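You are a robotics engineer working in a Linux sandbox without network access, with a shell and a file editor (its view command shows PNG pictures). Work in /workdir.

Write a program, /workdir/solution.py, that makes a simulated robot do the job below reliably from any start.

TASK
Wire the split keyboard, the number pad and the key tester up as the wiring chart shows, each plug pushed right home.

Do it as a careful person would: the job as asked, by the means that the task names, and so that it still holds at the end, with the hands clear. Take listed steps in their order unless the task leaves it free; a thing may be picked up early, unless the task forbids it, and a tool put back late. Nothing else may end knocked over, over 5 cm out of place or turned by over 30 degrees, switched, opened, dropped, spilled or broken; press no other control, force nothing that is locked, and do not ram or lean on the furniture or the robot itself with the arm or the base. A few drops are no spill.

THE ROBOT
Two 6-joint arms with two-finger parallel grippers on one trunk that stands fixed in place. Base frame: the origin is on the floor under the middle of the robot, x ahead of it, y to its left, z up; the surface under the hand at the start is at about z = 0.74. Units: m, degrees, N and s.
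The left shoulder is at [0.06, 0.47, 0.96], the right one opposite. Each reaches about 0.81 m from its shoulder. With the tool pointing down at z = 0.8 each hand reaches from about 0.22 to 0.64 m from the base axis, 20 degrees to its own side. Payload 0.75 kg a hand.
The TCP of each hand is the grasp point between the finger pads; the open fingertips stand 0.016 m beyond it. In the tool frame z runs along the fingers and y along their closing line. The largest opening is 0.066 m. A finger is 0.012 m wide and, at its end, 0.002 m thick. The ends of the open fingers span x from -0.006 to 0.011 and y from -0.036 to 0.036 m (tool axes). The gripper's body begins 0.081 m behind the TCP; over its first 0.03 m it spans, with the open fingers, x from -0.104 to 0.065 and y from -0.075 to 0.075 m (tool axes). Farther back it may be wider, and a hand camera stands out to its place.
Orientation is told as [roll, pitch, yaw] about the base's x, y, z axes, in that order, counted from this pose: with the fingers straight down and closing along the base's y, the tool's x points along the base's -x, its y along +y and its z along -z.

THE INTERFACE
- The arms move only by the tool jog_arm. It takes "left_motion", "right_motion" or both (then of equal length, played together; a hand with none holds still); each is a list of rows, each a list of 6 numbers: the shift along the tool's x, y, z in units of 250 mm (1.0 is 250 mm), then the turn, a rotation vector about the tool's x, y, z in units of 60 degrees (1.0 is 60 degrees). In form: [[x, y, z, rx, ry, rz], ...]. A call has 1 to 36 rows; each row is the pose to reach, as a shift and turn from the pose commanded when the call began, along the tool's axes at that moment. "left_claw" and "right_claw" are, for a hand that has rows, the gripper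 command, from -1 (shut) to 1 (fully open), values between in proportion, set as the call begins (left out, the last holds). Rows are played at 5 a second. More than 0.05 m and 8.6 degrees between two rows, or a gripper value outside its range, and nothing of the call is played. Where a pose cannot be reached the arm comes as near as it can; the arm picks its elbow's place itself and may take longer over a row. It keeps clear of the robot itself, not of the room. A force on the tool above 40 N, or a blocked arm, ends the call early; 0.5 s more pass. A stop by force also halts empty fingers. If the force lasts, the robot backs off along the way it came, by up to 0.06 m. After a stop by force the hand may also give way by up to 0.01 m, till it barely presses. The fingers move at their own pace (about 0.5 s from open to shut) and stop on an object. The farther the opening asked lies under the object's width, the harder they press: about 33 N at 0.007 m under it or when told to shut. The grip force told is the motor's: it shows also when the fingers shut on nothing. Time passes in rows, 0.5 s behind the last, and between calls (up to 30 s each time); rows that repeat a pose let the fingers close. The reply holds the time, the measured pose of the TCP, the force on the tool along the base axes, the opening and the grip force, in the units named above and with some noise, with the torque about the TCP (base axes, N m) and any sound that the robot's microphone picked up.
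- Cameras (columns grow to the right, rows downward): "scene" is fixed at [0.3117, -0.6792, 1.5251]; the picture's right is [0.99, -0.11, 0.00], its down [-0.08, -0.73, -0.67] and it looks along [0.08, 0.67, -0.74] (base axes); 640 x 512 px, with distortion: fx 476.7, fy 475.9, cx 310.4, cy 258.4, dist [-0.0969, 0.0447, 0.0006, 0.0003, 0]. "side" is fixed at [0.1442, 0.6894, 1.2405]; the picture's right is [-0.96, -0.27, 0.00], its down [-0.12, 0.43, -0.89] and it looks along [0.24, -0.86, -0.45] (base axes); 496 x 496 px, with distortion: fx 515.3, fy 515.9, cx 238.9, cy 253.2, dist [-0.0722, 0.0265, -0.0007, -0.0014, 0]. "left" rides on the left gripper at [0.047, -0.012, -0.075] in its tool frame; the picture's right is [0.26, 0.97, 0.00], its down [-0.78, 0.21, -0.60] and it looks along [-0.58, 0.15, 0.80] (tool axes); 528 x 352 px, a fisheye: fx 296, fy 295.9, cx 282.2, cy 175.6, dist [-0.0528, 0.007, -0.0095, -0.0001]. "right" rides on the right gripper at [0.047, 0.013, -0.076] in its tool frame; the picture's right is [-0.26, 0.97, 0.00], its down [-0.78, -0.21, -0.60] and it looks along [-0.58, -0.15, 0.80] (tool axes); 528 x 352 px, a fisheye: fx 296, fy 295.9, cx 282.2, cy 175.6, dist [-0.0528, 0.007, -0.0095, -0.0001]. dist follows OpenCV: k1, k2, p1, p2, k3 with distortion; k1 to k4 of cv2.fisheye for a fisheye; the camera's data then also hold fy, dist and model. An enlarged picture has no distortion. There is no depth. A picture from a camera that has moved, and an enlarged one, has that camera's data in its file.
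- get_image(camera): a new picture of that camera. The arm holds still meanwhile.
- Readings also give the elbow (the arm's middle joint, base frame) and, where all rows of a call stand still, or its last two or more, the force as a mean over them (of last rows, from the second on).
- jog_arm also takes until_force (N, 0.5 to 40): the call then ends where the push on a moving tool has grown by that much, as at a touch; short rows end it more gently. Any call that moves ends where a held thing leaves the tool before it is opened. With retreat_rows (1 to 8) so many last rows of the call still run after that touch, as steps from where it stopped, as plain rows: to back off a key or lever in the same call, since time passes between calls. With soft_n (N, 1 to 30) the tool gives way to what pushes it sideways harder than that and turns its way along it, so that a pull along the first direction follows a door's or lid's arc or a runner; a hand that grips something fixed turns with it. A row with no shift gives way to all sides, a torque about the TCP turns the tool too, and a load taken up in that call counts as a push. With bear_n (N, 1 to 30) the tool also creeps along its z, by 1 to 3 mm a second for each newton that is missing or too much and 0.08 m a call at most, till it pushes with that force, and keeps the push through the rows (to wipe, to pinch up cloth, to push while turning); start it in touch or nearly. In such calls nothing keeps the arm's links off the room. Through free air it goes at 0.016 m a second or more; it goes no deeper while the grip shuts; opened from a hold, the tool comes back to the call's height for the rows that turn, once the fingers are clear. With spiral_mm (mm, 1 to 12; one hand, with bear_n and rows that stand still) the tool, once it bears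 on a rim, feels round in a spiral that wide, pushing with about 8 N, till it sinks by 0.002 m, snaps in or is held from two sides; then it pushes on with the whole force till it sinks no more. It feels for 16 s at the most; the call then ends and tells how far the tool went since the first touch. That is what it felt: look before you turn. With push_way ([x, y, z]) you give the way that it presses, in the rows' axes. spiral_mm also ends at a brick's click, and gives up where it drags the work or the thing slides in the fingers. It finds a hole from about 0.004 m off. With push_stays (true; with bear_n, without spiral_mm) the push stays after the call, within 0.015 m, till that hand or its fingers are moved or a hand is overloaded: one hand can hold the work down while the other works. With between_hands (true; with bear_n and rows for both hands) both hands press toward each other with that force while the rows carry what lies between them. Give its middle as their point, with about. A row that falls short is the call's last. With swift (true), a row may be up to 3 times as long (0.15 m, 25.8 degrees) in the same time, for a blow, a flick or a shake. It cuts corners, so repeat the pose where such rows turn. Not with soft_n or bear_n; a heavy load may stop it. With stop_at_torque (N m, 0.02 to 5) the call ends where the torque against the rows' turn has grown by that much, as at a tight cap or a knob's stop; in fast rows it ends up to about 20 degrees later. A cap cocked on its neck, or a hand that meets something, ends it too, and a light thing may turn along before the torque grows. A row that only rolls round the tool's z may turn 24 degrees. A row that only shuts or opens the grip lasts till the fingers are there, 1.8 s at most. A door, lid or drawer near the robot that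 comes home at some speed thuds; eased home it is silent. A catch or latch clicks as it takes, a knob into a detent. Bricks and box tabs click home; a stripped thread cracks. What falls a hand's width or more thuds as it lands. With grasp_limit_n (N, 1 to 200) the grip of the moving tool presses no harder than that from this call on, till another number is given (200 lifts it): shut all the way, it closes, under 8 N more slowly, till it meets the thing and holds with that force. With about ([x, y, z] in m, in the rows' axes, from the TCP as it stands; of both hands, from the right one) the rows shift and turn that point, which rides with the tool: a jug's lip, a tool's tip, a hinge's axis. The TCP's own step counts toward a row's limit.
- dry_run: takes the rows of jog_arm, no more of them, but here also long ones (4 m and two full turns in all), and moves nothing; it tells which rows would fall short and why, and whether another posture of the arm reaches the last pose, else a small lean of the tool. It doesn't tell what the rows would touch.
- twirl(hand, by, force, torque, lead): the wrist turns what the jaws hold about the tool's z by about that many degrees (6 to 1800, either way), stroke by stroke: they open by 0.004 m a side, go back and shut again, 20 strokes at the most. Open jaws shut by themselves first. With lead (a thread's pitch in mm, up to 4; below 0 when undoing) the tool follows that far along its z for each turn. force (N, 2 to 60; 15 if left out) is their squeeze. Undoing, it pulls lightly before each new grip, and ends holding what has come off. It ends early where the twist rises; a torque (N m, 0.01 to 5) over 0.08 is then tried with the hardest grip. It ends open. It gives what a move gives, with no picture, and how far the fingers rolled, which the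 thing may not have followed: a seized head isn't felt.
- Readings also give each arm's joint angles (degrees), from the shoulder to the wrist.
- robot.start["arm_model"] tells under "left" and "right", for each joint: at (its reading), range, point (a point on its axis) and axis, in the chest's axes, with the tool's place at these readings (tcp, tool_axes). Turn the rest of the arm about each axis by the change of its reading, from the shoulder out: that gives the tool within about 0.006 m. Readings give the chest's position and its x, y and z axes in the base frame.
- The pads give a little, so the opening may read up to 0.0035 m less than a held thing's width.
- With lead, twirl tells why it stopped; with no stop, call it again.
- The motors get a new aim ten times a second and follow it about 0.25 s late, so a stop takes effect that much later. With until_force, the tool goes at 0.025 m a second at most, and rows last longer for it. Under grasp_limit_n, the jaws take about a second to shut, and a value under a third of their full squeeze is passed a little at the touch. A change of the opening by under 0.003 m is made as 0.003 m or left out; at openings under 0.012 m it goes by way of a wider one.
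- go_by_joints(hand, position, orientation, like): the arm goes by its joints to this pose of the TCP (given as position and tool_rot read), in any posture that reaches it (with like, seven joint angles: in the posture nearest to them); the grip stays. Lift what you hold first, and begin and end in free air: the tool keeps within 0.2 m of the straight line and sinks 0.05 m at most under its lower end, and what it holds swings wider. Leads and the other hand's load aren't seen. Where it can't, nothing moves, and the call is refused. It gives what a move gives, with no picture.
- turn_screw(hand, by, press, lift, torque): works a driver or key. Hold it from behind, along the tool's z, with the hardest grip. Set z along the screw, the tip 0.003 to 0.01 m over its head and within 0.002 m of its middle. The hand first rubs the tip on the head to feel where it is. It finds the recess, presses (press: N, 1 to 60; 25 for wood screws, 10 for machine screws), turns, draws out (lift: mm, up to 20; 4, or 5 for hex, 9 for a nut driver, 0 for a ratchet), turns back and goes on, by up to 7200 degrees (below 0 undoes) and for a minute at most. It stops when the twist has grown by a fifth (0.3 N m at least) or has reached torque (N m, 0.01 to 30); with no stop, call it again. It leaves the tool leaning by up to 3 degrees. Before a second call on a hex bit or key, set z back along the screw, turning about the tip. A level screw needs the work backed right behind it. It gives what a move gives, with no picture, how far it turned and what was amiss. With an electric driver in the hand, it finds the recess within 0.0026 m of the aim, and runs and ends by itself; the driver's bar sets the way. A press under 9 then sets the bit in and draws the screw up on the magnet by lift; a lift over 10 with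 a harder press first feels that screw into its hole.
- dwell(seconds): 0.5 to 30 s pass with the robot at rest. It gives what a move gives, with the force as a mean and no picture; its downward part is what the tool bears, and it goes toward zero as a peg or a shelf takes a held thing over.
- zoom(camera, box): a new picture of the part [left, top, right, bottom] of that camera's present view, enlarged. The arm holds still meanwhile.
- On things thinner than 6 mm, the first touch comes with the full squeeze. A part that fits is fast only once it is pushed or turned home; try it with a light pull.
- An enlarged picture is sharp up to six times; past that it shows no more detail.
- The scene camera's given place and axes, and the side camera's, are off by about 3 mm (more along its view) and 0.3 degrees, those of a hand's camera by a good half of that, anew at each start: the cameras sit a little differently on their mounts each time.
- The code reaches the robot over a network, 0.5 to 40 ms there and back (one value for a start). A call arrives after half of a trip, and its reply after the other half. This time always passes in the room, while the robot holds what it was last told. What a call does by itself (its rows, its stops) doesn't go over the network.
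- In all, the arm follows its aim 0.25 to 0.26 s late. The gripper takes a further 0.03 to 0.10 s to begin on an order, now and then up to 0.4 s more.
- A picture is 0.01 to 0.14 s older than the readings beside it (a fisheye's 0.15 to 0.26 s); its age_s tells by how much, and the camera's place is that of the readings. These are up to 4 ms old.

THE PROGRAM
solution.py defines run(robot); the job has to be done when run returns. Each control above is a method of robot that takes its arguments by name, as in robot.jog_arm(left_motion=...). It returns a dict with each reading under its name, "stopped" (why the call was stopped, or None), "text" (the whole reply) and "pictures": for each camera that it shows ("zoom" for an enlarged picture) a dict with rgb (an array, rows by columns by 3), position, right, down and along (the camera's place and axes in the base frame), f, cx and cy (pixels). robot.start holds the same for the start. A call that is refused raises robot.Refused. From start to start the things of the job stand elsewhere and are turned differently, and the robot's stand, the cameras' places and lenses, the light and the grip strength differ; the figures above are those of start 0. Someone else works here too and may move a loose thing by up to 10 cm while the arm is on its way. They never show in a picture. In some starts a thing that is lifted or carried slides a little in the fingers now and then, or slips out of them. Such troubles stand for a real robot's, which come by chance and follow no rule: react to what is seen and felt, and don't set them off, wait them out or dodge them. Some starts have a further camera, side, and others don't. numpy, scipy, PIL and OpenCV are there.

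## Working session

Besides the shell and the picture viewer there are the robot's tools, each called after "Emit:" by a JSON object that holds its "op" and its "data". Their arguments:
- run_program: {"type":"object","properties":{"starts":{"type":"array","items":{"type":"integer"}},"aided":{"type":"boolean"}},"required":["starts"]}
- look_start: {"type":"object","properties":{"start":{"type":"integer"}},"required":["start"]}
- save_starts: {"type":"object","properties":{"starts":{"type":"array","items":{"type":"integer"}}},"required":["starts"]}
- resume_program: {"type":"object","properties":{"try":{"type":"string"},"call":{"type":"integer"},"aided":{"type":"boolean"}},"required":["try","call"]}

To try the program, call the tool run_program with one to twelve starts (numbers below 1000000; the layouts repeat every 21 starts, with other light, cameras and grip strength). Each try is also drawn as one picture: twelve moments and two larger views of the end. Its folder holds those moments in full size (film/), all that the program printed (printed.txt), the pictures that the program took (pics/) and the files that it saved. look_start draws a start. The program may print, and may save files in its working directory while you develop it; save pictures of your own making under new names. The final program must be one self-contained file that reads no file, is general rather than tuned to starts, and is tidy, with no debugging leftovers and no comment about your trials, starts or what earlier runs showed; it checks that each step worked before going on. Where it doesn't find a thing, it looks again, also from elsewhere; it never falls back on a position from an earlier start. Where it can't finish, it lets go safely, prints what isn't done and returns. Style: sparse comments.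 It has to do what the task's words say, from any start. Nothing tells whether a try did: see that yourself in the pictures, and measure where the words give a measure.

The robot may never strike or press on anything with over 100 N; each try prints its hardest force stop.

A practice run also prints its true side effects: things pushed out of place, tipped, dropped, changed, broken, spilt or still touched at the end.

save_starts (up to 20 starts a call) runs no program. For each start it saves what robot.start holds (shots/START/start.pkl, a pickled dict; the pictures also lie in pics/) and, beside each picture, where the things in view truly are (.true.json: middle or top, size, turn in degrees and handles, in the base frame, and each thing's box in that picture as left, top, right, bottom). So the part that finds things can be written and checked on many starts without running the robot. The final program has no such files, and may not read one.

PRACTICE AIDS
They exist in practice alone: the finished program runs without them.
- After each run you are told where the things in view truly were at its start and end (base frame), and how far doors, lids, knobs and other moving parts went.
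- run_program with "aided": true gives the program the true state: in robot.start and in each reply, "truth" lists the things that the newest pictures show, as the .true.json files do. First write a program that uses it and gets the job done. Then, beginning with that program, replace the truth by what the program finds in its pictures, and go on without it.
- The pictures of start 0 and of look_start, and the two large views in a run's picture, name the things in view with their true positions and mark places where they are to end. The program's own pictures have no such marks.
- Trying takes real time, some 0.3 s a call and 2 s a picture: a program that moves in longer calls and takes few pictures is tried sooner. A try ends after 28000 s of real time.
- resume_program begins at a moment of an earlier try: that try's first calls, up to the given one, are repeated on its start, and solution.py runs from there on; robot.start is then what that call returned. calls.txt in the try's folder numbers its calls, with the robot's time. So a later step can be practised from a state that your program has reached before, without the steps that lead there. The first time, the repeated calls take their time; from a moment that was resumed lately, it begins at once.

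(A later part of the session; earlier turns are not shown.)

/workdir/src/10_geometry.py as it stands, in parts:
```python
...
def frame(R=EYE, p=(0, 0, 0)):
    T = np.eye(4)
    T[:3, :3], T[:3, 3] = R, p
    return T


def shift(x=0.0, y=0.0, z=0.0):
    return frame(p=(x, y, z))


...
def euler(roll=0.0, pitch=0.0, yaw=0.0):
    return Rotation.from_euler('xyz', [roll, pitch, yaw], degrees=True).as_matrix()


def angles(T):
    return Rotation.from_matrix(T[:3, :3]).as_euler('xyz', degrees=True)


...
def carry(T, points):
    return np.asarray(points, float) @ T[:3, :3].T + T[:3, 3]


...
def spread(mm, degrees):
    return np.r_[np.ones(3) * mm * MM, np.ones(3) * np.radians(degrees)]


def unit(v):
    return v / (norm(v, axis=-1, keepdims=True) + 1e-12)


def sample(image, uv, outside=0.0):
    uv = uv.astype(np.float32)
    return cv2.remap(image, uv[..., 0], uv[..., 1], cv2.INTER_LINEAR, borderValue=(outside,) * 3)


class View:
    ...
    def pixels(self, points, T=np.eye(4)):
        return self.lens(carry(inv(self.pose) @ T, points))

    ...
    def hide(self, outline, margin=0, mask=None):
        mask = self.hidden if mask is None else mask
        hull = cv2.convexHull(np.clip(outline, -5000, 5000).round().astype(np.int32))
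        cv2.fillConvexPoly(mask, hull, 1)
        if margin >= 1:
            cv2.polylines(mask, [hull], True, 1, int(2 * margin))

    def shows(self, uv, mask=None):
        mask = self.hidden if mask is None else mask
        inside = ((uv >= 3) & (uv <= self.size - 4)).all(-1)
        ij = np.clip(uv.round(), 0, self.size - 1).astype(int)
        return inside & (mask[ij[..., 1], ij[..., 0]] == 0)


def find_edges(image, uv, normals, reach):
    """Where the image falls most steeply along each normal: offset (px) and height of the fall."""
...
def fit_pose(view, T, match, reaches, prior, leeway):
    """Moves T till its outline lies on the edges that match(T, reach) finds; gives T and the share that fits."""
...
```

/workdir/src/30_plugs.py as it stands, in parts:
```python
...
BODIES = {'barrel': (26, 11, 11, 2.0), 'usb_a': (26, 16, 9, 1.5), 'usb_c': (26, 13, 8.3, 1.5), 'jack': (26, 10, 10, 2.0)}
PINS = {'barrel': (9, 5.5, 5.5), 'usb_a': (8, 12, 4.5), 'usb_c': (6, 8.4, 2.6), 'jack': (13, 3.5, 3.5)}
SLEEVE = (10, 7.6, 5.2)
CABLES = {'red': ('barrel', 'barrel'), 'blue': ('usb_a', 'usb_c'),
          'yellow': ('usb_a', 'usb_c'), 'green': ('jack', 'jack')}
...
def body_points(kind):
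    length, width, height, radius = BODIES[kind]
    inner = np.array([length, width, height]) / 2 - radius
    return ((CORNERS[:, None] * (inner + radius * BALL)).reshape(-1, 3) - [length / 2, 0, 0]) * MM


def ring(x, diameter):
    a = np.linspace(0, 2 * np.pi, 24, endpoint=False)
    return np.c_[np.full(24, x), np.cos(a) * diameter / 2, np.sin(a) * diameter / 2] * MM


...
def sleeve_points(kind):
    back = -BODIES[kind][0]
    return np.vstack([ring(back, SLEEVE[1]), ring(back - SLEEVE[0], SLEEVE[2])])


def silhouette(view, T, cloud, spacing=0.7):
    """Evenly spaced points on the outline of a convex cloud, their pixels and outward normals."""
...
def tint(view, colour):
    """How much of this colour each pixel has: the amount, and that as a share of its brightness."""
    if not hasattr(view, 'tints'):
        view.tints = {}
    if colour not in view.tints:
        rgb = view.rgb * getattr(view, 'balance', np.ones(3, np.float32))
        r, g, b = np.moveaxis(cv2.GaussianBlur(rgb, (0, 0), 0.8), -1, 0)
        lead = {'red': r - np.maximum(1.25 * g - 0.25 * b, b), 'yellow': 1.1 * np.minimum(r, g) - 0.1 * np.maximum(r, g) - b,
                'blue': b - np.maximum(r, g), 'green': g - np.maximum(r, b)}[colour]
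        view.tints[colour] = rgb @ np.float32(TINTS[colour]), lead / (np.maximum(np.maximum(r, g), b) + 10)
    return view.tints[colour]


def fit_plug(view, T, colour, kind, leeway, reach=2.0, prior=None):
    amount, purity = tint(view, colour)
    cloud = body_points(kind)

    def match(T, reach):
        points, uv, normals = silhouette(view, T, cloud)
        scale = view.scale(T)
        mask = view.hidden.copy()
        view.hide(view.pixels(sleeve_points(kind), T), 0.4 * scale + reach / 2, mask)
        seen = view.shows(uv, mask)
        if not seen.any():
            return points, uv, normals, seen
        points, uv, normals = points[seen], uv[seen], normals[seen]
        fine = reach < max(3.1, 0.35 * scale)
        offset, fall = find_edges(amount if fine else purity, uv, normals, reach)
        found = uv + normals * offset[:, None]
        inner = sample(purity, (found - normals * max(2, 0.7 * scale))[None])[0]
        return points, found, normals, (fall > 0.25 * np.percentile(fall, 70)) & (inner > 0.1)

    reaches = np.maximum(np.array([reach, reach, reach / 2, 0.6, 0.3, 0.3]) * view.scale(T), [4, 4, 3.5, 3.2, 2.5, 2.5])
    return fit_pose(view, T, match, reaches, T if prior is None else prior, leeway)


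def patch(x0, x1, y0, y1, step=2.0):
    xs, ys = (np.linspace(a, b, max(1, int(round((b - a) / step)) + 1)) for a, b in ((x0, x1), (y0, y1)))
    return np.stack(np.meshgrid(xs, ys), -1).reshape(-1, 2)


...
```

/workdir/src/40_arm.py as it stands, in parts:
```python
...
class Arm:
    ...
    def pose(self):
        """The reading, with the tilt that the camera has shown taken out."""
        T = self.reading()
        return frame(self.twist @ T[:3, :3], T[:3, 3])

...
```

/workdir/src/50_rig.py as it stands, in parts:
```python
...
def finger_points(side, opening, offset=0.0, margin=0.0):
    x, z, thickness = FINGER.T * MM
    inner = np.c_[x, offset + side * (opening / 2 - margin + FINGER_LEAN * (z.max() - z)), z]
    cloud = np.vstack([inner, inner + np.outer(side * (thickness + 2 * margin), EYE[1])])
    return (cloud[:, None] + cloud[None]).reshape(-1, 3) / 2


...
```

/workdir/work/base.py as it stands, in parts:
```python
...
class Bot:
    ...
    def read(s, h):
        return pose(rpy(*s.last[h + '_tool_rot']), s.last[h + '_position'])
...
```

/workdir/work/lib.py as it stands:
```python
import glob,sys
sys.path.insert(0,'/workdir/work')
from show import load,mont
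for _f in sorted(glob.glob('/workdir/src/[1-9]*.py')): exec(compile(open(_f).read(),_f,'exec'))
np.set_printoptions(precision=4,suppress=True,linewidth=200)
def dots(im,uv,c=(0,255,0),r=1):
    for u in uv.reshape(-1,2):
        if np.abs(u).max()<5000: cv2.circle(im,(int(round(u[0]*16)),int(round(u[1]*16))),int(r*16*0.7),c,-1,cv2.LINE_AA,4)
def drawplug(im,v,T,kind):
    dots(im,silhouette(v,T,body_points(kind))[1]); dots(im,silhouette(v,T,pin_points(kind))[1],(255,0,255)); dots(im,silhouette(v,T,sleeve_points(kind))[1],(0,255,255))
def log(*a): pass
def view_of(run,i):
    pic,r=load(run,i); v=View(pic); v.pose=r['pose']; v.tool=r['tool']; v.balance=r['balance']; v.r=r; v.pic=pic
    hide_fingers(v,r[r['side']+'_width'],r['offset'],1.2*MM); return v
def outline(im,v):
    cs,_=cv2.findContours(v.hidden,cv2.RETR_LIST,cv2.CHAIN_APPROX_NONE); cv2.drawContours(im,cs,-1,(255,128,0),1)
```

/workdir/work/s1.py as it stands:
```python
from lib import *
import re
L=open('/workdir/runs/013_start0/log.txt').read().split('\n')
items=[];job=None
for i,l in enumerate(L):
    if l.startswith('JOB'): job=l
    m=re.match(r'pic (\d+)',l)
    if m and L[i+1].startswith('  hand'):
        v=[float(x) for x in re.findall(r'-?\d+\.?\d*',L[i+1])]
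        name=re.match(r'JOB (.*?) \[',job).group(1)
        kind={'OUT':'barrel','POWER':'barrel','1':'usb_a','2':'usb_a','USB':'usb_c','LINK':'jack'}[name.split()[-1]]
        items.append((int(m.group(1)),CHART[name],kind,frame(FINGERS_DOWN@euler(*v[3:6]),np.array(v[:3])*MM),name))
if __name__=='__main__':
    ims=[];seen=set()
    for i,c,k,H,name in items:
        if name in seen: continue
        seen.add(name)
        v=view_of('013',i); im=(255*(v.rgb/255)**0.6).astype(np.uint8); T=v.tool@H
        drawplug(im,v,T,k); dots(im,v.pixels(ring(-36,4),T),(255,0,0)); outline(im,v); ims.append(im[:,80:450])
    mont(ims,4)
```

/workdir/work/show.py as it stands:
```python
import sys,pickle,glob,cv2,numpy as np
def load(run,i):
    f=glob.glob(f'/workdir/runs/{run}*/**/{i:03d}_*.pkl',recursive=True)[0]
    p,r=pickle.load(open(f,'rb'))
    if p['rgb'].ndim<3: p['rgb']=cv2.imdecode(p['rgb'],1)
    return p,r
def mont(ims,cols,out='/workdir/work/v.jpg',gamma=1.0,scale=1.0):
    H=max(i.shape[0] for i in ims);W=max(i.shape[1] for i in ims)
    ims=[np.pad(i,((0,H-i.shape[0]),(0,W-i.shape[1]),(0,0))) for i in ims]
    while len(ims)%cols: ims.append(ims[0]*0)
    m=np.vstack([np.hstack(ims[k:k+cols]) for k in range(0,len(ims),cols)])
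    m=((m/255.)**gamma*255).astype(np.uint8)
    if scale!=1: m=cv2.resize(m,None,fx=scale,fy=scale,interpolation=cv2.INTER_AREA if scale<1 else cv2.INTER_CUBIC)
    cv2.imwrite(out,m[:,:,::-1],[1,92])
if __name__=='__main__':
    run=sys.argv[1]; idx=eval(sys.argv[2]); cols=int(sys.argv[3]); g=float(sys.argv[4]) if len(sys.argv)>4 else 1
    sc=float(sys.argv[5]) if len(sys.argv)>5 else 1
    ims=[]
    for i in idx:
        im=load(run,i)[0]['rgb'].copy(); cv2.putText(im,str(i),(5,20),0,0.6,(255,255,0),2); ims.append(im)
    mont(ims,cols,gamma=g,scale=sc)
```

View /workdir/work/v.jpg

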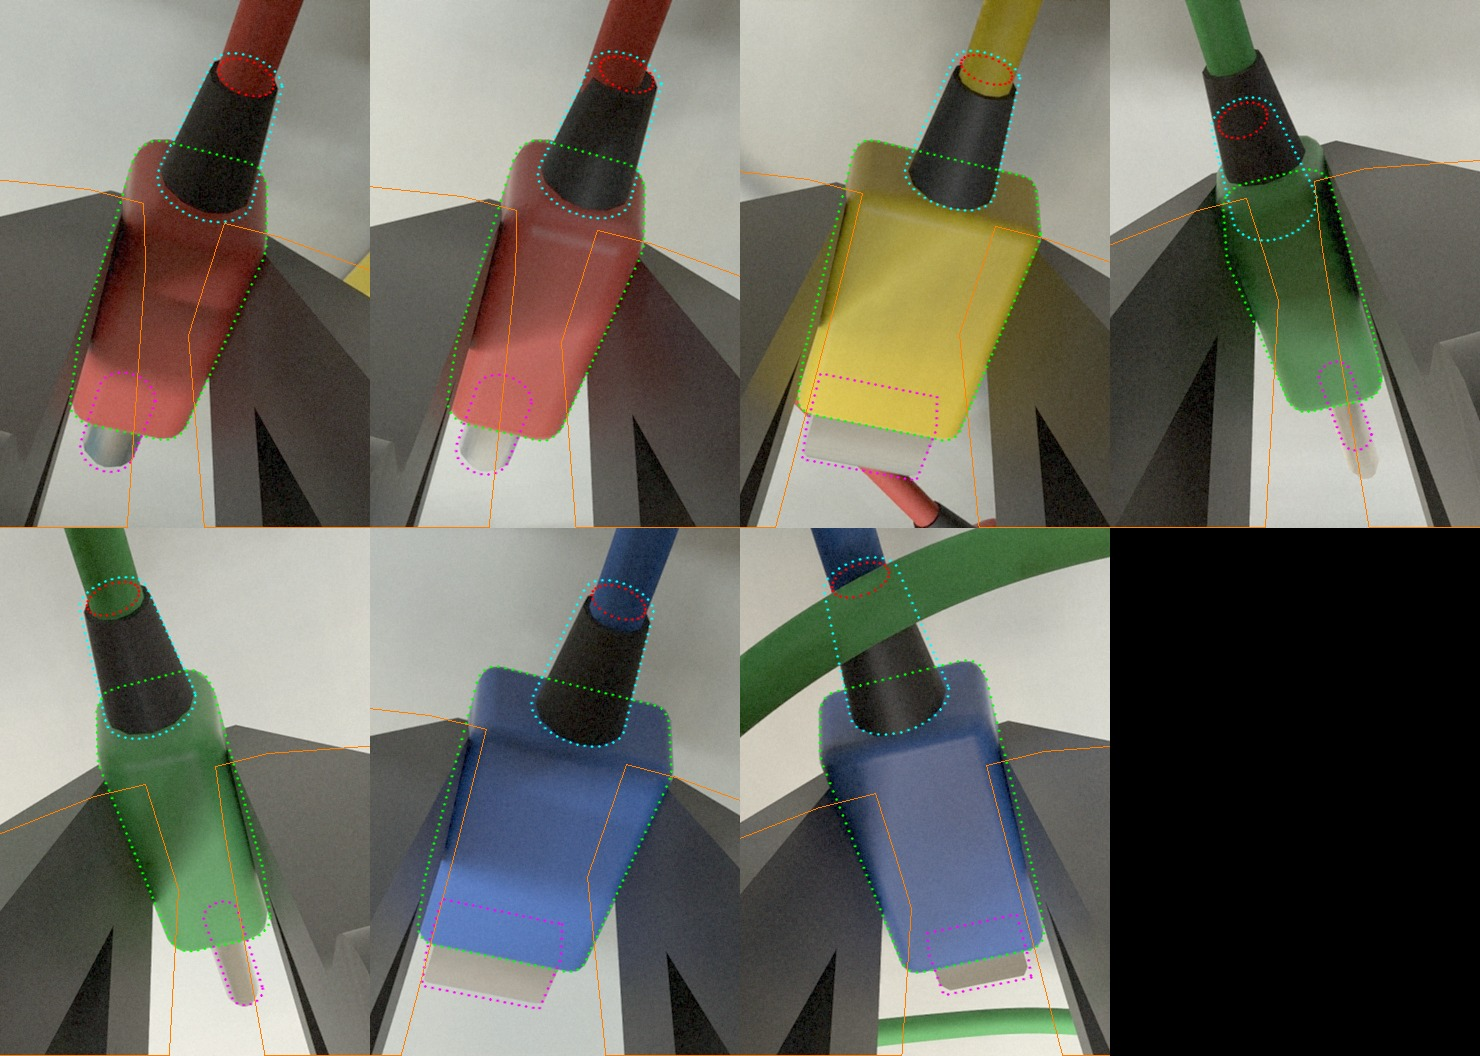

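```bash
cd /workdir && python3 - <<'EOF'
import re
p='src/30_plugs.py'; s=open(p).read()
a=s.index('def fit_plug'); b=s.index('def patch')
s=s[:a]+'''def fit_plug(view, T, colour, kind, leeway, reach=2.0):
    """Fits the body's outline and the black sleeve's to the picture."""
    amount, purity = tint(view, colour)
    body, sleeve = body_points(kind), sleeve_points(kind)
    cord = np.vstack([ring(x, CORD) for x in -BODIES[kind][0] - SLEEVE[0] - np.array([0, 5])])

    def edges(T, cloud, image, sign, reach, covers, spacing=0.7):
        points, uv, normals = silhouette(view, T, cloud, spacing)
        mask = view.hidden.copy()
        for cover in covers:
            view.hide(view.pixels(cover, T), 0.4 * view.scale(T) + reach / 2, mask)
        seen = view.shows(uv, mask)
        points, uv, normals = points[seen], uv[seen], sign * normals[seen]
        if not seen.any():
            return points, uv, normals, seen[seen]
        offset, fall = find_edges(image, uv, normals, reach)
        return points, uv + normals * offset[:, None], normals, fall > 0.25 * np.percentile(fall, 70)

    def match(T, reach):
        scale = view.scale(T)
        outer = edges(T, body, amount if reach < max(3.1, 0.35 * scale) else purity, 1, reach, [sleeve])
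        if len(outer[0]):
            outer[3][:] &= sample(purity, (outer[1] - outer[2] * max(2, 0.7 * scale))[None])[0] > 0.1
        inner = edges(T, sleeve, view.light, -1, reach, [cord])
        return [np.concatenate(part) for part in zip(outer, inner)]

    reaches = np.maximum(np.array([reach, reach, reach / 2, 0.6, 0.3, 0.3]) * view.scale(T), [4, 4, 3.5, 3.2, 2.5, 2.5])
    return fit_pose(view, T, match, reaches, T, leeway)


'''+s[b:]
s=s.replace("SLEEVE = (10, 7.6, 5.2)","SLEEVE = (10, 7.6, 5.2)\nCORD = 4.0")
s=s.replace("        view.tints = {}\n","        view.tints, view.light = {}, view.rgb.max(2)\n")
open(p,'w').write(s)
EOF
cd work && cat > s2.py <<'EOF'
from lib import *
import lib,re
# close views of plugs on the table
L=open('/workdir/runs/013_start0/log.txt').read().split('\n')
items=[]
for i,l in enumerate(L):
    m=re.match(r'pic (\d+)',l)
    if m and L[i+1].startswith('  plug') and any(L[i+d].startswith('  down') for d in (2,3)):
        w=L[i+1].split(); v=[float(x) for x in re.findall(r'-?\d+\.?\d*',L[i+1])]
        items.append((int(m.group(1)),w[1],w[2],frame(euler(*v[3:6]),np.array(v[:3])*MM)))
views={i:view_of('013',i) for i,*_ in items}
def resid(v,T,kind):
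    tint(v,'red')
    pts,uv,n=silhouette(v,T,sleeve_points(kind),0.4)
    off,fall=find_edges(v.light,uv,-n,0.6*v.scale(T))
    return pts,-off/v.scale(T),fall
for S in [(10,7.6,5.2),(10,7.2,5.2),(10,7.2,4.8),(10,7.0,5.0),(10,7.4,5.0),(9.5,7.2,5.0),(10.5,7.2,5.0)]:
    lib.SLEEVE=S; out=[]
    for i,c,k,T in items:
        P,sh=lib.fit_plug(views[i],T,c,k,spread(6,[5,5,12]),1.5)
        out.append('%s%s %.2f'%(c[0],k[-1],sh))
    print(S,' '.join(out), '%.3f'%np.mean([float(o.split()[1]) for o in out]))
lib.SLEEVE=(10,7.2,5.0); ims=[]
for i,c,k,T in items[:8]:
    v=views[i]; P,sh=lib.fit_plug(v,T,c,k,spread(6,[5,5,12]),1.5); im=(255*(v.rgb/255)**0.6).astype(np.uint8); drawplug(im,v,P,k); ims.append(im[40:480,90:440])
mont(ims,4)
EOF
python3 s2.py
```

```text
(10, 7.6, 5.2) rl 0.87 rl 0.87 ya 0.74 gk 0.54 gk 0.60 yc 0.65 yc 0.78 ba 0.77 bc 0.61 0.714
(10, 7.2, 5.2) rl 0.90 rl 0.91 ya 0.79 gk 0.65 gk 0.66 yc 0.71 yc 0.83 ba 0.78 bc 0.62 0.761
(10, 7.2, 4.8) rl 0.93 rl 0.85 ya 0.81 gk 0.86 gk 0.82 yc 0.78 yc 0.93 ba 0.87 bc 0.59 0.827
(10, 7.0, 5.0) rl 0.87 rl 0.84 ya 0.79 gk 0.80 gk 0.78 yc 0.77 yc 0.91 ba 0.83 bc 0.59 0.798
(10, 7.4, 5.0) rl 0.93 rl 0.92 ya 0.82 gk 0.66 gk 0.64 yc 0.73 yc 0.80 ba 0.78 bc 0.60 0.764
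(9.5, 7.2, 5.0) rl 0.92 rl 0.91 ya 0.82 gk 0.83 gk 0.80 yc 0.76 yc 0.94 ba 0.85 bc 0.60 0.826
(10.5, 7.2, 5.0) rl 0.91 rl 0.91 ya 0.80 gk 0.63 gk 0.64 yc 0.71 yc 0.86 ba 0.79 bc 0.58 0.759
```

View /workdir/work/v.jpg

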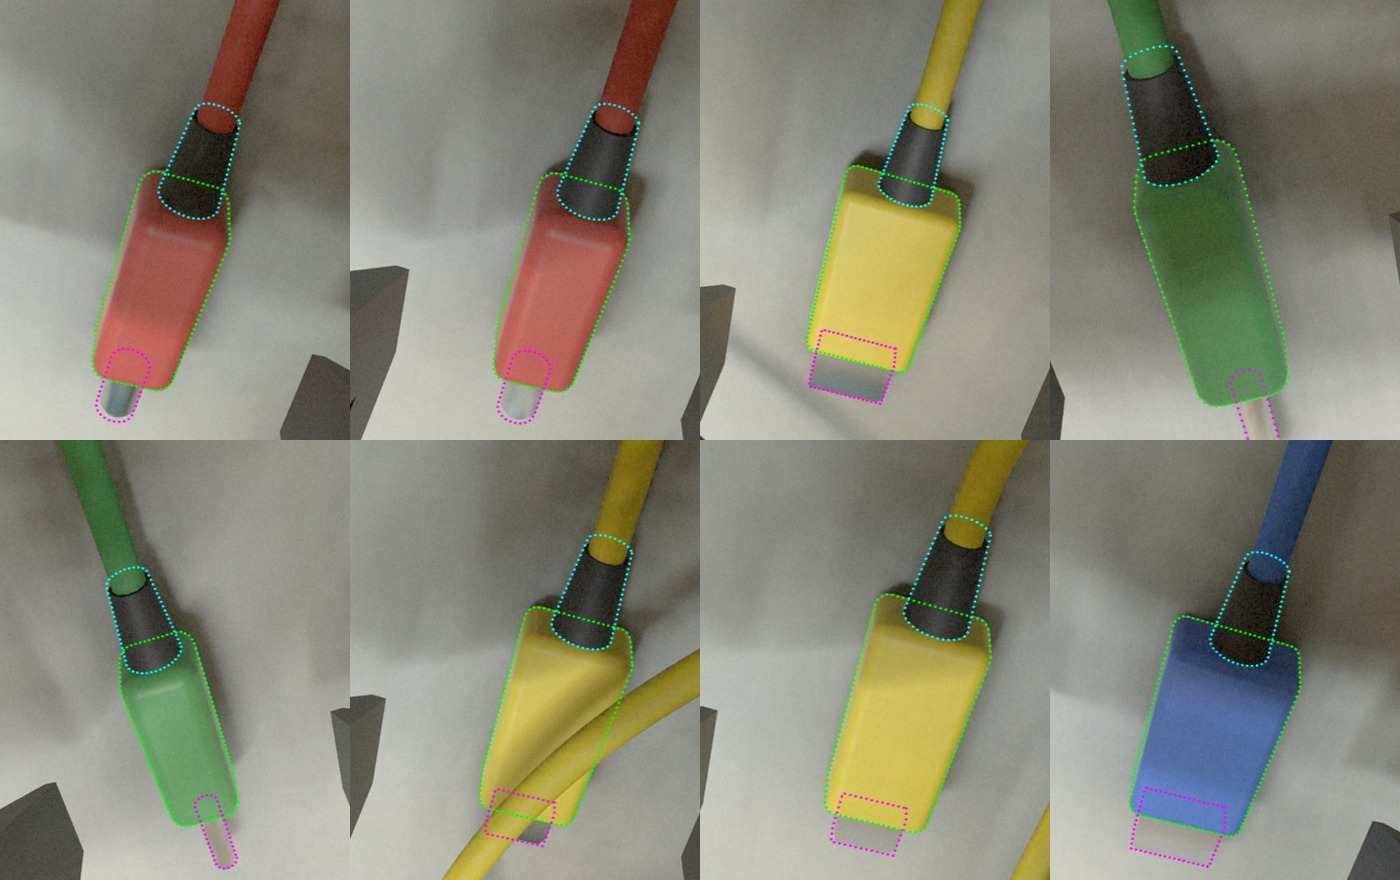

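```bash
cd /workdir/work && cat > s3.py <<'EOF'
from s2 import *
import s1
print()
lib.SLEEVE=(9.8,7.2,4.9)
allv=[(i,c,k,T,views[i]) for i,c,k,T in items]
seen=set()
for i,c,k,H,name in s1.items:
    if name in seen or i==74: continue
    seen.add(name); v=view_of('013',i); allv.append((i,c,k,v.tool@H,v))
for i,c,k,T,v in sorted(allv,key=lambda a:a[1]):
    P,sh=lib.fit_plug(v,T,c,k,spread(6,[5,5,12]),1.5)
    eye=carry(inv(P),v.pose[:3,3]); side=unit(np.cross(eye*[0,1,1],[1,0,0])); top=unit(eye*[0,1,1])
    out=[]
    for x,r in ((5,3.0),(7,2.8),(8.5,2.6)):
        rr=[]
        for sg in (-1,1):
            p=np.array([-(26+x),0,0])*MM; q=p+sg*side*r*MM
            uv=v.pixels(q[None],P); d=v.pixels((q+sg*side*0.1*MM)[None],P)-uv; n=unit(d)
            off,fall=find_edges(v.light,uv,-n,0.7*v.scale(P)); rr.append(r-off[0]/norm(d)*0.1)
        out.append('%.2f'%sum(rr))
    am,pu=tint(v,c); rr=[]
    for sg in (-1,1):
        p=np.array([-39,0,0])*MM; q=p+sg*side*2*MM
        uv=v.pixels(q[None],P); d=v.pixels((q+sg*side*0.1*MM)[None],P)-uv; n=unit(d)
        off,fall=find_edges(am,uv,n,0.9*v.scale(P)); rr.append(2+off[0]/norm(d)*0.1)
    D=sum(rr)
    q=np.array([-36,0,0])*MM+top*D/2*MM; uv=v.pixels(q[None],P); d=v.pixels((q+[0.1*MM,0,0])[None],P)-uv
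    off,fall=find_edges(am,uv,unit(d),1.2*v.scale(P)); Ln=10-off[0]/norm(d)*0.1
    q=np.array([-26,0,0])*MM+top*3.6*MM; uv=v.pixels(q[None],P); d=v.pixels((q+top*0.1*MM)[None],P)-uv
    off,fall=find_edges(am,uv,-unit(d),0.8*v.scale(P)); B=2*(3.6-off[0]/norm(d)*0.1)
    print(i,c,k,'%.2f'%sh,'dia@5,7,8.5',out,'cord %.2f len %.2f base %.2f'%(D,Ln,B))
EOF
python3 s3.py | tail -16
```

```text
119 blue usb_a 0.88 dia@5,7,8.5 ['6.19', '5.35', '5.03'] cord 4.02 len 9.14 base 7.20
138 blue usb_c 0.58 dia@5,7,8.5 ['5.28', '6.35', '5.67'] cord 4.11 len 10.42 base 6.97
120 blue usb_a 0.81 dia@5,7,8.5 ['6.00', '5.51', '5.16'] cord 3.91 len 9.18 base 7.12
139 blue usb_c 0.73 dia@5,7,8.5 ['6.51', '5.89', '5.28'] cord 3.98 len 10.00 base 7.16
73 green jack 0.85 dia@5,7,8.5 ['6.10', '5.55', '5.14'] cord 4.05 len 9.27 base 6.97
93 green jack 0.80 dia@5,7,8.5 ['5.82', '5.55', '5.15'] cord 3.95 len 9.39 base 6.94
75 green jack 0.63 dia@5,7,8.5 ['6.01', '5.55', '5.24'] cord 2.82 len 11.14 base 9.26
94 green jack 0.84 dia@5,7,8.5 ['6.05', '5.56', '5.21'] cord 3.94 len 9.25 base 7.12
27 red barrel 0.93 dia@5,7,8.5 ['6.00', '5.60', '5.20'] cord 4.03 len 9.31 base 7.24
43 red barrel 0.87 dia@5,7,8.5 ['6.16', '5.68', '5.30'] cord 4.07 len 9.37 base 7.06
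28 red barrel 0.92 dia@5,7,8.5 ['6.05', '5.57', '5.21'] cord 3.98 len 9.32 base 7.16
44 red barrel 0.83 dia@5,7,8.5 ['6.04', '5.57', '5.37'] cord 3.91 len 9.34 base 7.08
57 yellow usb_a 0.82 dia@5,7,8.5 ['6.07', '5.60', '5.23'] cord 3.93 len 9.13 base 7.32
108 yellow usb_c 0.76 dia@5,7,8.5 ['5.93', '5.57', '5.54'] cord 3.97 len 9.09 base 7.17
112 yellow usb_c 0.91 dia@5,7,8.5 ['6.04', '5.89', '5.11'] cord 3.90 len 9.02 base 7.19
58 yellow usb_a 0.91 dia@5,7,8.5 ['5.98', '5.50', '5.14'] cord 3.94 len 9.09 base 7.19
```

```bash
cd /workdir && sed -i 's/^SLEEVE = .*/SLEEVE = (9.3, 7.2, 5.0)/' src/30_plugs.py && cd work && cat > s4.py <<'EOF'
from lib import *
import s1,time
def fit_held(view,H,colour,kind):
    flat = frame(FINGERS_DOWN @ euler(0, np.degrees(np.arctan2(H[2, 0], -H[0, 0]))), H[:3, 3])
    pivot = shift(*carry(inv(flat), PAD))
    fits=[]
    for x,z,tilt in ((0,0,0),(0,0,-12),(0,0,12),(4,0,0),(-4,0,0),(0,-4,0),(4,0,-12),(-4,0,12),(0,0,-24),(0,0,24),(8,0,0),(-8,0,0)):
        start=view.tool@flat@pivot@frame(euler(0,tilt),[x*MM,0,z*MM])@inv(pivot)
        fits.append(fit_plug(view,start,colour,kind,spread(3,[1,8,1]),2.5))
        if fits[-1][1]>0.8: break
    P,sh=max(fits,key=lambda f:f[1]); return P,sh,len(fits)
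last=None
for i,c,k,H,name in s1.items:
    if name!=last: Hc=H; last=name; print(name)
    v=view_of('013',i)
    res=[]
    for mode in (0,1):
        v.hidden[:]=0
        near=-1 if v.r['side']=='left' else 1
        for side in ((-1,1) if mode==0 else (near,)):
            v.hide(v.pixels(finger_points(side,v.r[v.r['side']+'_width'],v.r['offset'],(1.2 if mode==0 else 0.3)*MM),v.tool))
        t=time.time(); P,sh,n=fit_held(v,Hc,c,k); Hn=inv(v.tool)@P
        res.append('%s %.1f %.2f %d'%(np.round(carry(Hn,[PINS[k][0]*MM,0,0])*1e3,1),angles(FINGERS_DOWN@Hn[:3,:3])[1],sh,n))
        if mode==0: H0=Hn
    Hc=H0
    print(' ',i,np.round(carry(H,[PINS[k][0]*MM,0,0])*1e3,1),'%.1f'%angles(FINGERS_DOWN@H[:3,:3])[1],'|',' | '.join(res))
EOF
python3 s4.py | sed 's/  */ /g'
```

```text
power pack OUT
 28 [-18.3 -0.5 17.5] 18.0 | [-18.5 -0.6 17.4] 16.3 0.94 1 | [-18.6 -0.6 17.5] 16.2 0.90 1
 29 [-18.3 -0.6 17.5] 18.0 | [-18.6 -0.6 17.4] 16.1 0.92 1 | [-18.7 -0.6 17.4] 16.0 0.91 1
 30 [-18.2 -0.6 17.4] 18.1 | [-18.6 -0.7 17.4] 16.2 0.92 1 | [-18.6 -0.6 17.4] 16.1 0.93 1
 31 [-18.2 -0.5 17.4] 18.0 | [-18.5 -0.6 17.3] 16.2 0.94 1 | [-18.6 -0.6 17.4] 16.1 0.92 1
 32 [-18.2 -0.5 17.5] 18.0 | [-18.5 -0.6 17.4] 16.2 0.92 1 | [-18.6 -0.6 17.5] 16.1 0.85 1
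 33 [-18.3 -0.5 17.5] 18.0 | [-18.5 -0.6 17.4] 16.3 0.94 1 | [-18.6 -0.6 17.5] 16.2 0.85 1
 34 [-18.2 -0.5 17.5] 18.1 | [-18.5 -0.6 17.3] 16.3 0.94 1 | [-18.6 -0.5 17.4] 16.2 0.91 1
 35 [-18.2 -0.5 17.5] 17.9 | [-18.4 -0.6 17.2] 16.3 0.94 1 | [-18.5 -0.5 17.3] 16.2 0.86 1
key tester POWER
 44 [-18.4 -0.8 18.4] 16.4 | [-18.6 -0.9 18.1] 14.8 0.82 1 | [-18.6 -0.9 18.2] 14.7 0.87 1
 45 [-18.3 -0.8 18.4] 16.6 | [-18.6 -0.9 18. ] 14.6 0.90 1 | [-18.6 -0.9 18. ] 14.5 0.87 1
 46 [-18.2 -0.8 18.3] 16.8 | [-18.5 -0.9 18.1] 14.7 0.91 1 | [-18.6 -0.9 18.1] 14.6 0.83 1
 47 [-18.4 -0.7 18.4] 16.4 | [-18.6 -0.8 18.1] 14.5 0.91 1 | [-18.7 -0.8 18.2] 14.4 0.87 1
 48 [-18.3 -0.7 18.2] 16.3 | [-18.5 -0.8 17.9] 14.7 0.90 1 | [-18.5 -0.7 18. ] 14.7 0.82 1
 49 [-18.4 -0.7 18.4] 16.3 | [-18.6 -0.8 18.1] 14.6 0.93 1 | [-18.6 -0.7 18.1] 14.6 0.86 1
key tester USB 2
 58 [-19.1 -0.3 16.3] 11.5 | [-19.1 -0.4 16.4] 11.9 0.92 1 | [-19.1 -0.4 16.5] 11.8 0.92 1
 59 [-18.9 -0.5 16.3] 12.0 | [-19. -0.5 16.4] 11.7 0.99 1 | [-19. -0.5 16.4] 11.7 0.87 1
 60 [-18.8 -0.5 16.2] 12.2 | [-19. -0.5 16.4] 11.8 0.99 1 | [-19. -0.5 16.4] 11.8 0.87 1
 61 [-18.7 -0.5 16.1] 12.3 | [-19. -0.5 16.3] 11.8 1.00 1 | [-19. -0.5 16.4] 11.8 0.86 1
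 62 [-18.8 -0.5 16.1] 12.1 | [-18.9 -0.5 16.2] 11.9 1.00 1 | [-18.9 -0.5 16.2] 11.9 0.87 1
 63 [-18.8 -0.5 15.9] 11.7 | [-19. -0.5 16.1] 11.3 1.00 1 | [-19. -0.5 16.1] 11.3 0.87 1
 64 [-18.8 -0.6 15.9] 11.6 | [-19. -0.5 16.1] 11.2 0.99 1 | [-19. -0.5 16.1] 11.2 0.86 1
 65 [-18.8 -0.6 15.8] 11.7 | [-19. -0.5 16.1] 11.3 1.00 1 | [-19. -0.5 16. ] 11.3 0.87 1
main half LINK
 74 [-26.3 -0.2 22.1] 19.8 | [-24.5 0.9 14.5] 7.0 0.74 12 | [-24.5 0.9 14.5] 7.0 0.73 12
 75 [-26.5 -0.2 21.6] 17.7 | [-24.4 0.8 14.4] 7.0 0.81 1 | [-24.4 0.8 14.4] 6.9 0.80 12
 76 [-26.6 -0.2 20.8] 15.7 | [-24.4 0.8 14.3] 7.0 0.84 1 | [-24.4 0.8 14.3] 6.9 0.76 12
 77 [-28.4 -0.7 22.7] 13.6 | [-24.3 0.7 14.4] 7.1 0.82 1 | [-24.4 0.7 14.4] 7.0 0.75 12
 78 [-28.4 -0.7 22. ] 12.1 | [-24.3 0.6 14.4] 7.1 0.80 1 | [-24.3 0.6 14.4] 7.1 0.73 12
 79 [-28.4 -0.7 21.4] 10.6 | [-24.3 0.6 14.4] 7.1 0.82 1 | [-24.4 0.6 14.4] 7.0 0.73 12
 80 [-28.2 -0.7 20.9] 9.9 | [-24.3 0.4 14.2] 6.8 0.81 1 | [-24.3 0.4 14.2] 6.7 0.72 12
 81 [-24.8 0.2 15.3] 7.6 | [-24.3 0.4 14.2] 6.6 0.85 1 | [-24.4 0.4 14.2] 6.6 0.75 12
 82 [-24.9 0.4 14.8] 6.2 | [-24.5 0.4 14.2] 6.3 0.84 1 | [-24.5 0.4 14.2] 6.3 0.72 12
 83 [-25. 0.2 15.1] 6.5 | [-24.4 0.3 14.2] 6.5 0.80 12 | [-24.4 0.4 14.3] 6.4 0.72 12
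 84 [-24.9 0.2 14.8] 6.3 | [-24.4 0.4 14.2] 6.5 0.88 1 | [-24.4 0.4 14.2] 6.4 0.77 12
 85 [-25.1 0.2 14.8] 5.5 | [-24.4 0.4 14.2] 6.6 0.86 1 | [-24.4 0.4 14.2] 6.5 0.78 12
second half LINK
 94 [-19.4 0.2 20.3] 16.5 | [-18.8 0.2 19.4] 16.6 0.85 1 | [-18.7 0.1 19.4] 16.7 0.79 12
 95 [-19.1 0.4 20. ] 17.0 | [-18.8 0.2 19.4] 16.5 0.86 1 | [-18.8 0. 19.4] 16.6 0.77 12
 96 [-19.1 0.1 20.1] 16.8 | [-18.8 0.2 19.4] 16.5 0.87 1 | [-18.7 0. 19.4] 16.6 0.79 12
 97 [-19.1 0.3 20.1] 16.8 | [-18.8 0.4 19.3] 16.5 0.87 1 | [-18.7 0.1 19.2] 16.6 0.75 12
 98 [-19. 0.3 20. ] 17.0 | [-18.8 0.3 19.4] 16.5 0.89 1 | [-18.8 0.1 19.4] 16.5 0.74 12
 99 [-19. 0.1 19.9] 17.1 | [-18.8 0.4 19.4] 16.5 0.90 1 | [-18.7 0.2 19.3] 16.6 0.74 12
 100 [-19. 0.3 20. ] 16.9 | [-18.8 0.4 19.4] 16.5 0.87 1 | [-18.7 0.2 19.3] 16.6 0.80 1
 101 [-18.7 0.4 19.7] 18.0 | [-18.8 0.4 19.4] 16.4 0.87 1 | [-18.7 0.3 19.2] 16.6 0.81 1
 102 [-18.8 0.3 19.8] 17.7 | [-18.8 0.5 19.3] 16.5 0.86 1 | [-18.7 0.3 19.3] 16.6 0.80 12
key tester USB 1
 120 [-18.4 -0.7 19.1] 15.7 | [-18.4 -0.7 19.2] 16.0 0.82 1 | [-18.4 -0.8 19.2] 16.0 0.95 1
 121 [-19.5 -0.2 19.9] 12.9 | [-18.6 -0.6 19.3] 15.7 0.76 12 | [-18.6 -0.6 19.3] 15.6 0.81 1
 122 [-18.5 -0.5 19.1] 15.3 | [-18.5 -0.6 19.2] 15.8 0.77 12 | [-18.5 -0.6 19.2] 15.8 0.79 12
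 123 [-18.4 -0.5 18.9] 15.5 | [-18.5 -0.5 19.2] 15.7 0.77 12 | [-18.6 -0.5 19.2] 15.6 0.76 12
 124 [-18.4 -0.5 19.1] 15.7 | [-18.6 -0.5 19.4] 15.7 0.75 12 | [-18.4 -0.6 19.2] 15.8 0.77 12
 125 [-19.5 -0.1 19.8] 12.6 | [-18.5 -0.5 19.3] 15.7 0.75 12 | [-18.4 -0.6 19.1] 15.9 0.76 12
main half USB
 139 [-12.6 0.1 17.7] 15.2 | [-12.3 0.2 17.4] 16.2 0.73 12 | [-12.4 0.2 17.5] 16.1 0.67 12
 140 [-12.4 0.2 17.6] 16.1 | [-12.4 0.2 17.6] 16.0 0.86 1 | [-12.4 0.1 17.6] 16.0 0.80 12
 141 [-12.3 0.3 17.4] 16.3 | [-12.4 0.2 17.6] 16.0 0.82 1 | [-12.4 0.1 17.5] 16.0 0.74 12
 142 [-12.3 0.4 17.6] 16.3 | [-12.4 0.2 17.7] 16.1 0.81 1 | [-12.4 0.1 17.6] 16.1 0.77 12
 143 [-11.7 0.3 16.9] 17.4 | [-12.3 0.3 17.5] 16.1 0.73 12 | [-12.3 0.1 17.4] 16.1 0.69 12
 144 [-12.2 0.4 17.4] 16.5 | [-12.3 0.3 17.6] 16.2 0.78 12 | [-12.4 0.2 17.6] 16.2 0.72 12
 145 [-12.3 0.4 17.5] 16.3 | [-12.3 0.4 17.6] 16.3 0.82 1 | [-12.3 0.2 17.6] 16.3 0.76 12
 146 [-12.3 0.4 17.4] 16.4 | [-12.3 0.4 17.5] 16.3 0.80 1 | [-12.2 0.2 17.5] 16.3 0.71 12
 147 [-12. 0.5 17.3] 16.7 | [-12.3 0.4 17.6] 16.3 0.78 12 | [-12.2 0.3 17.5] 16.3 0.71 12
 148 [-12.1 0.4 17.5] 16.7 | [-12.3 0.4 17.7] 16.4 0.85 1 | [-12.2 0.3 17.6] 16.4 0.75 12
```

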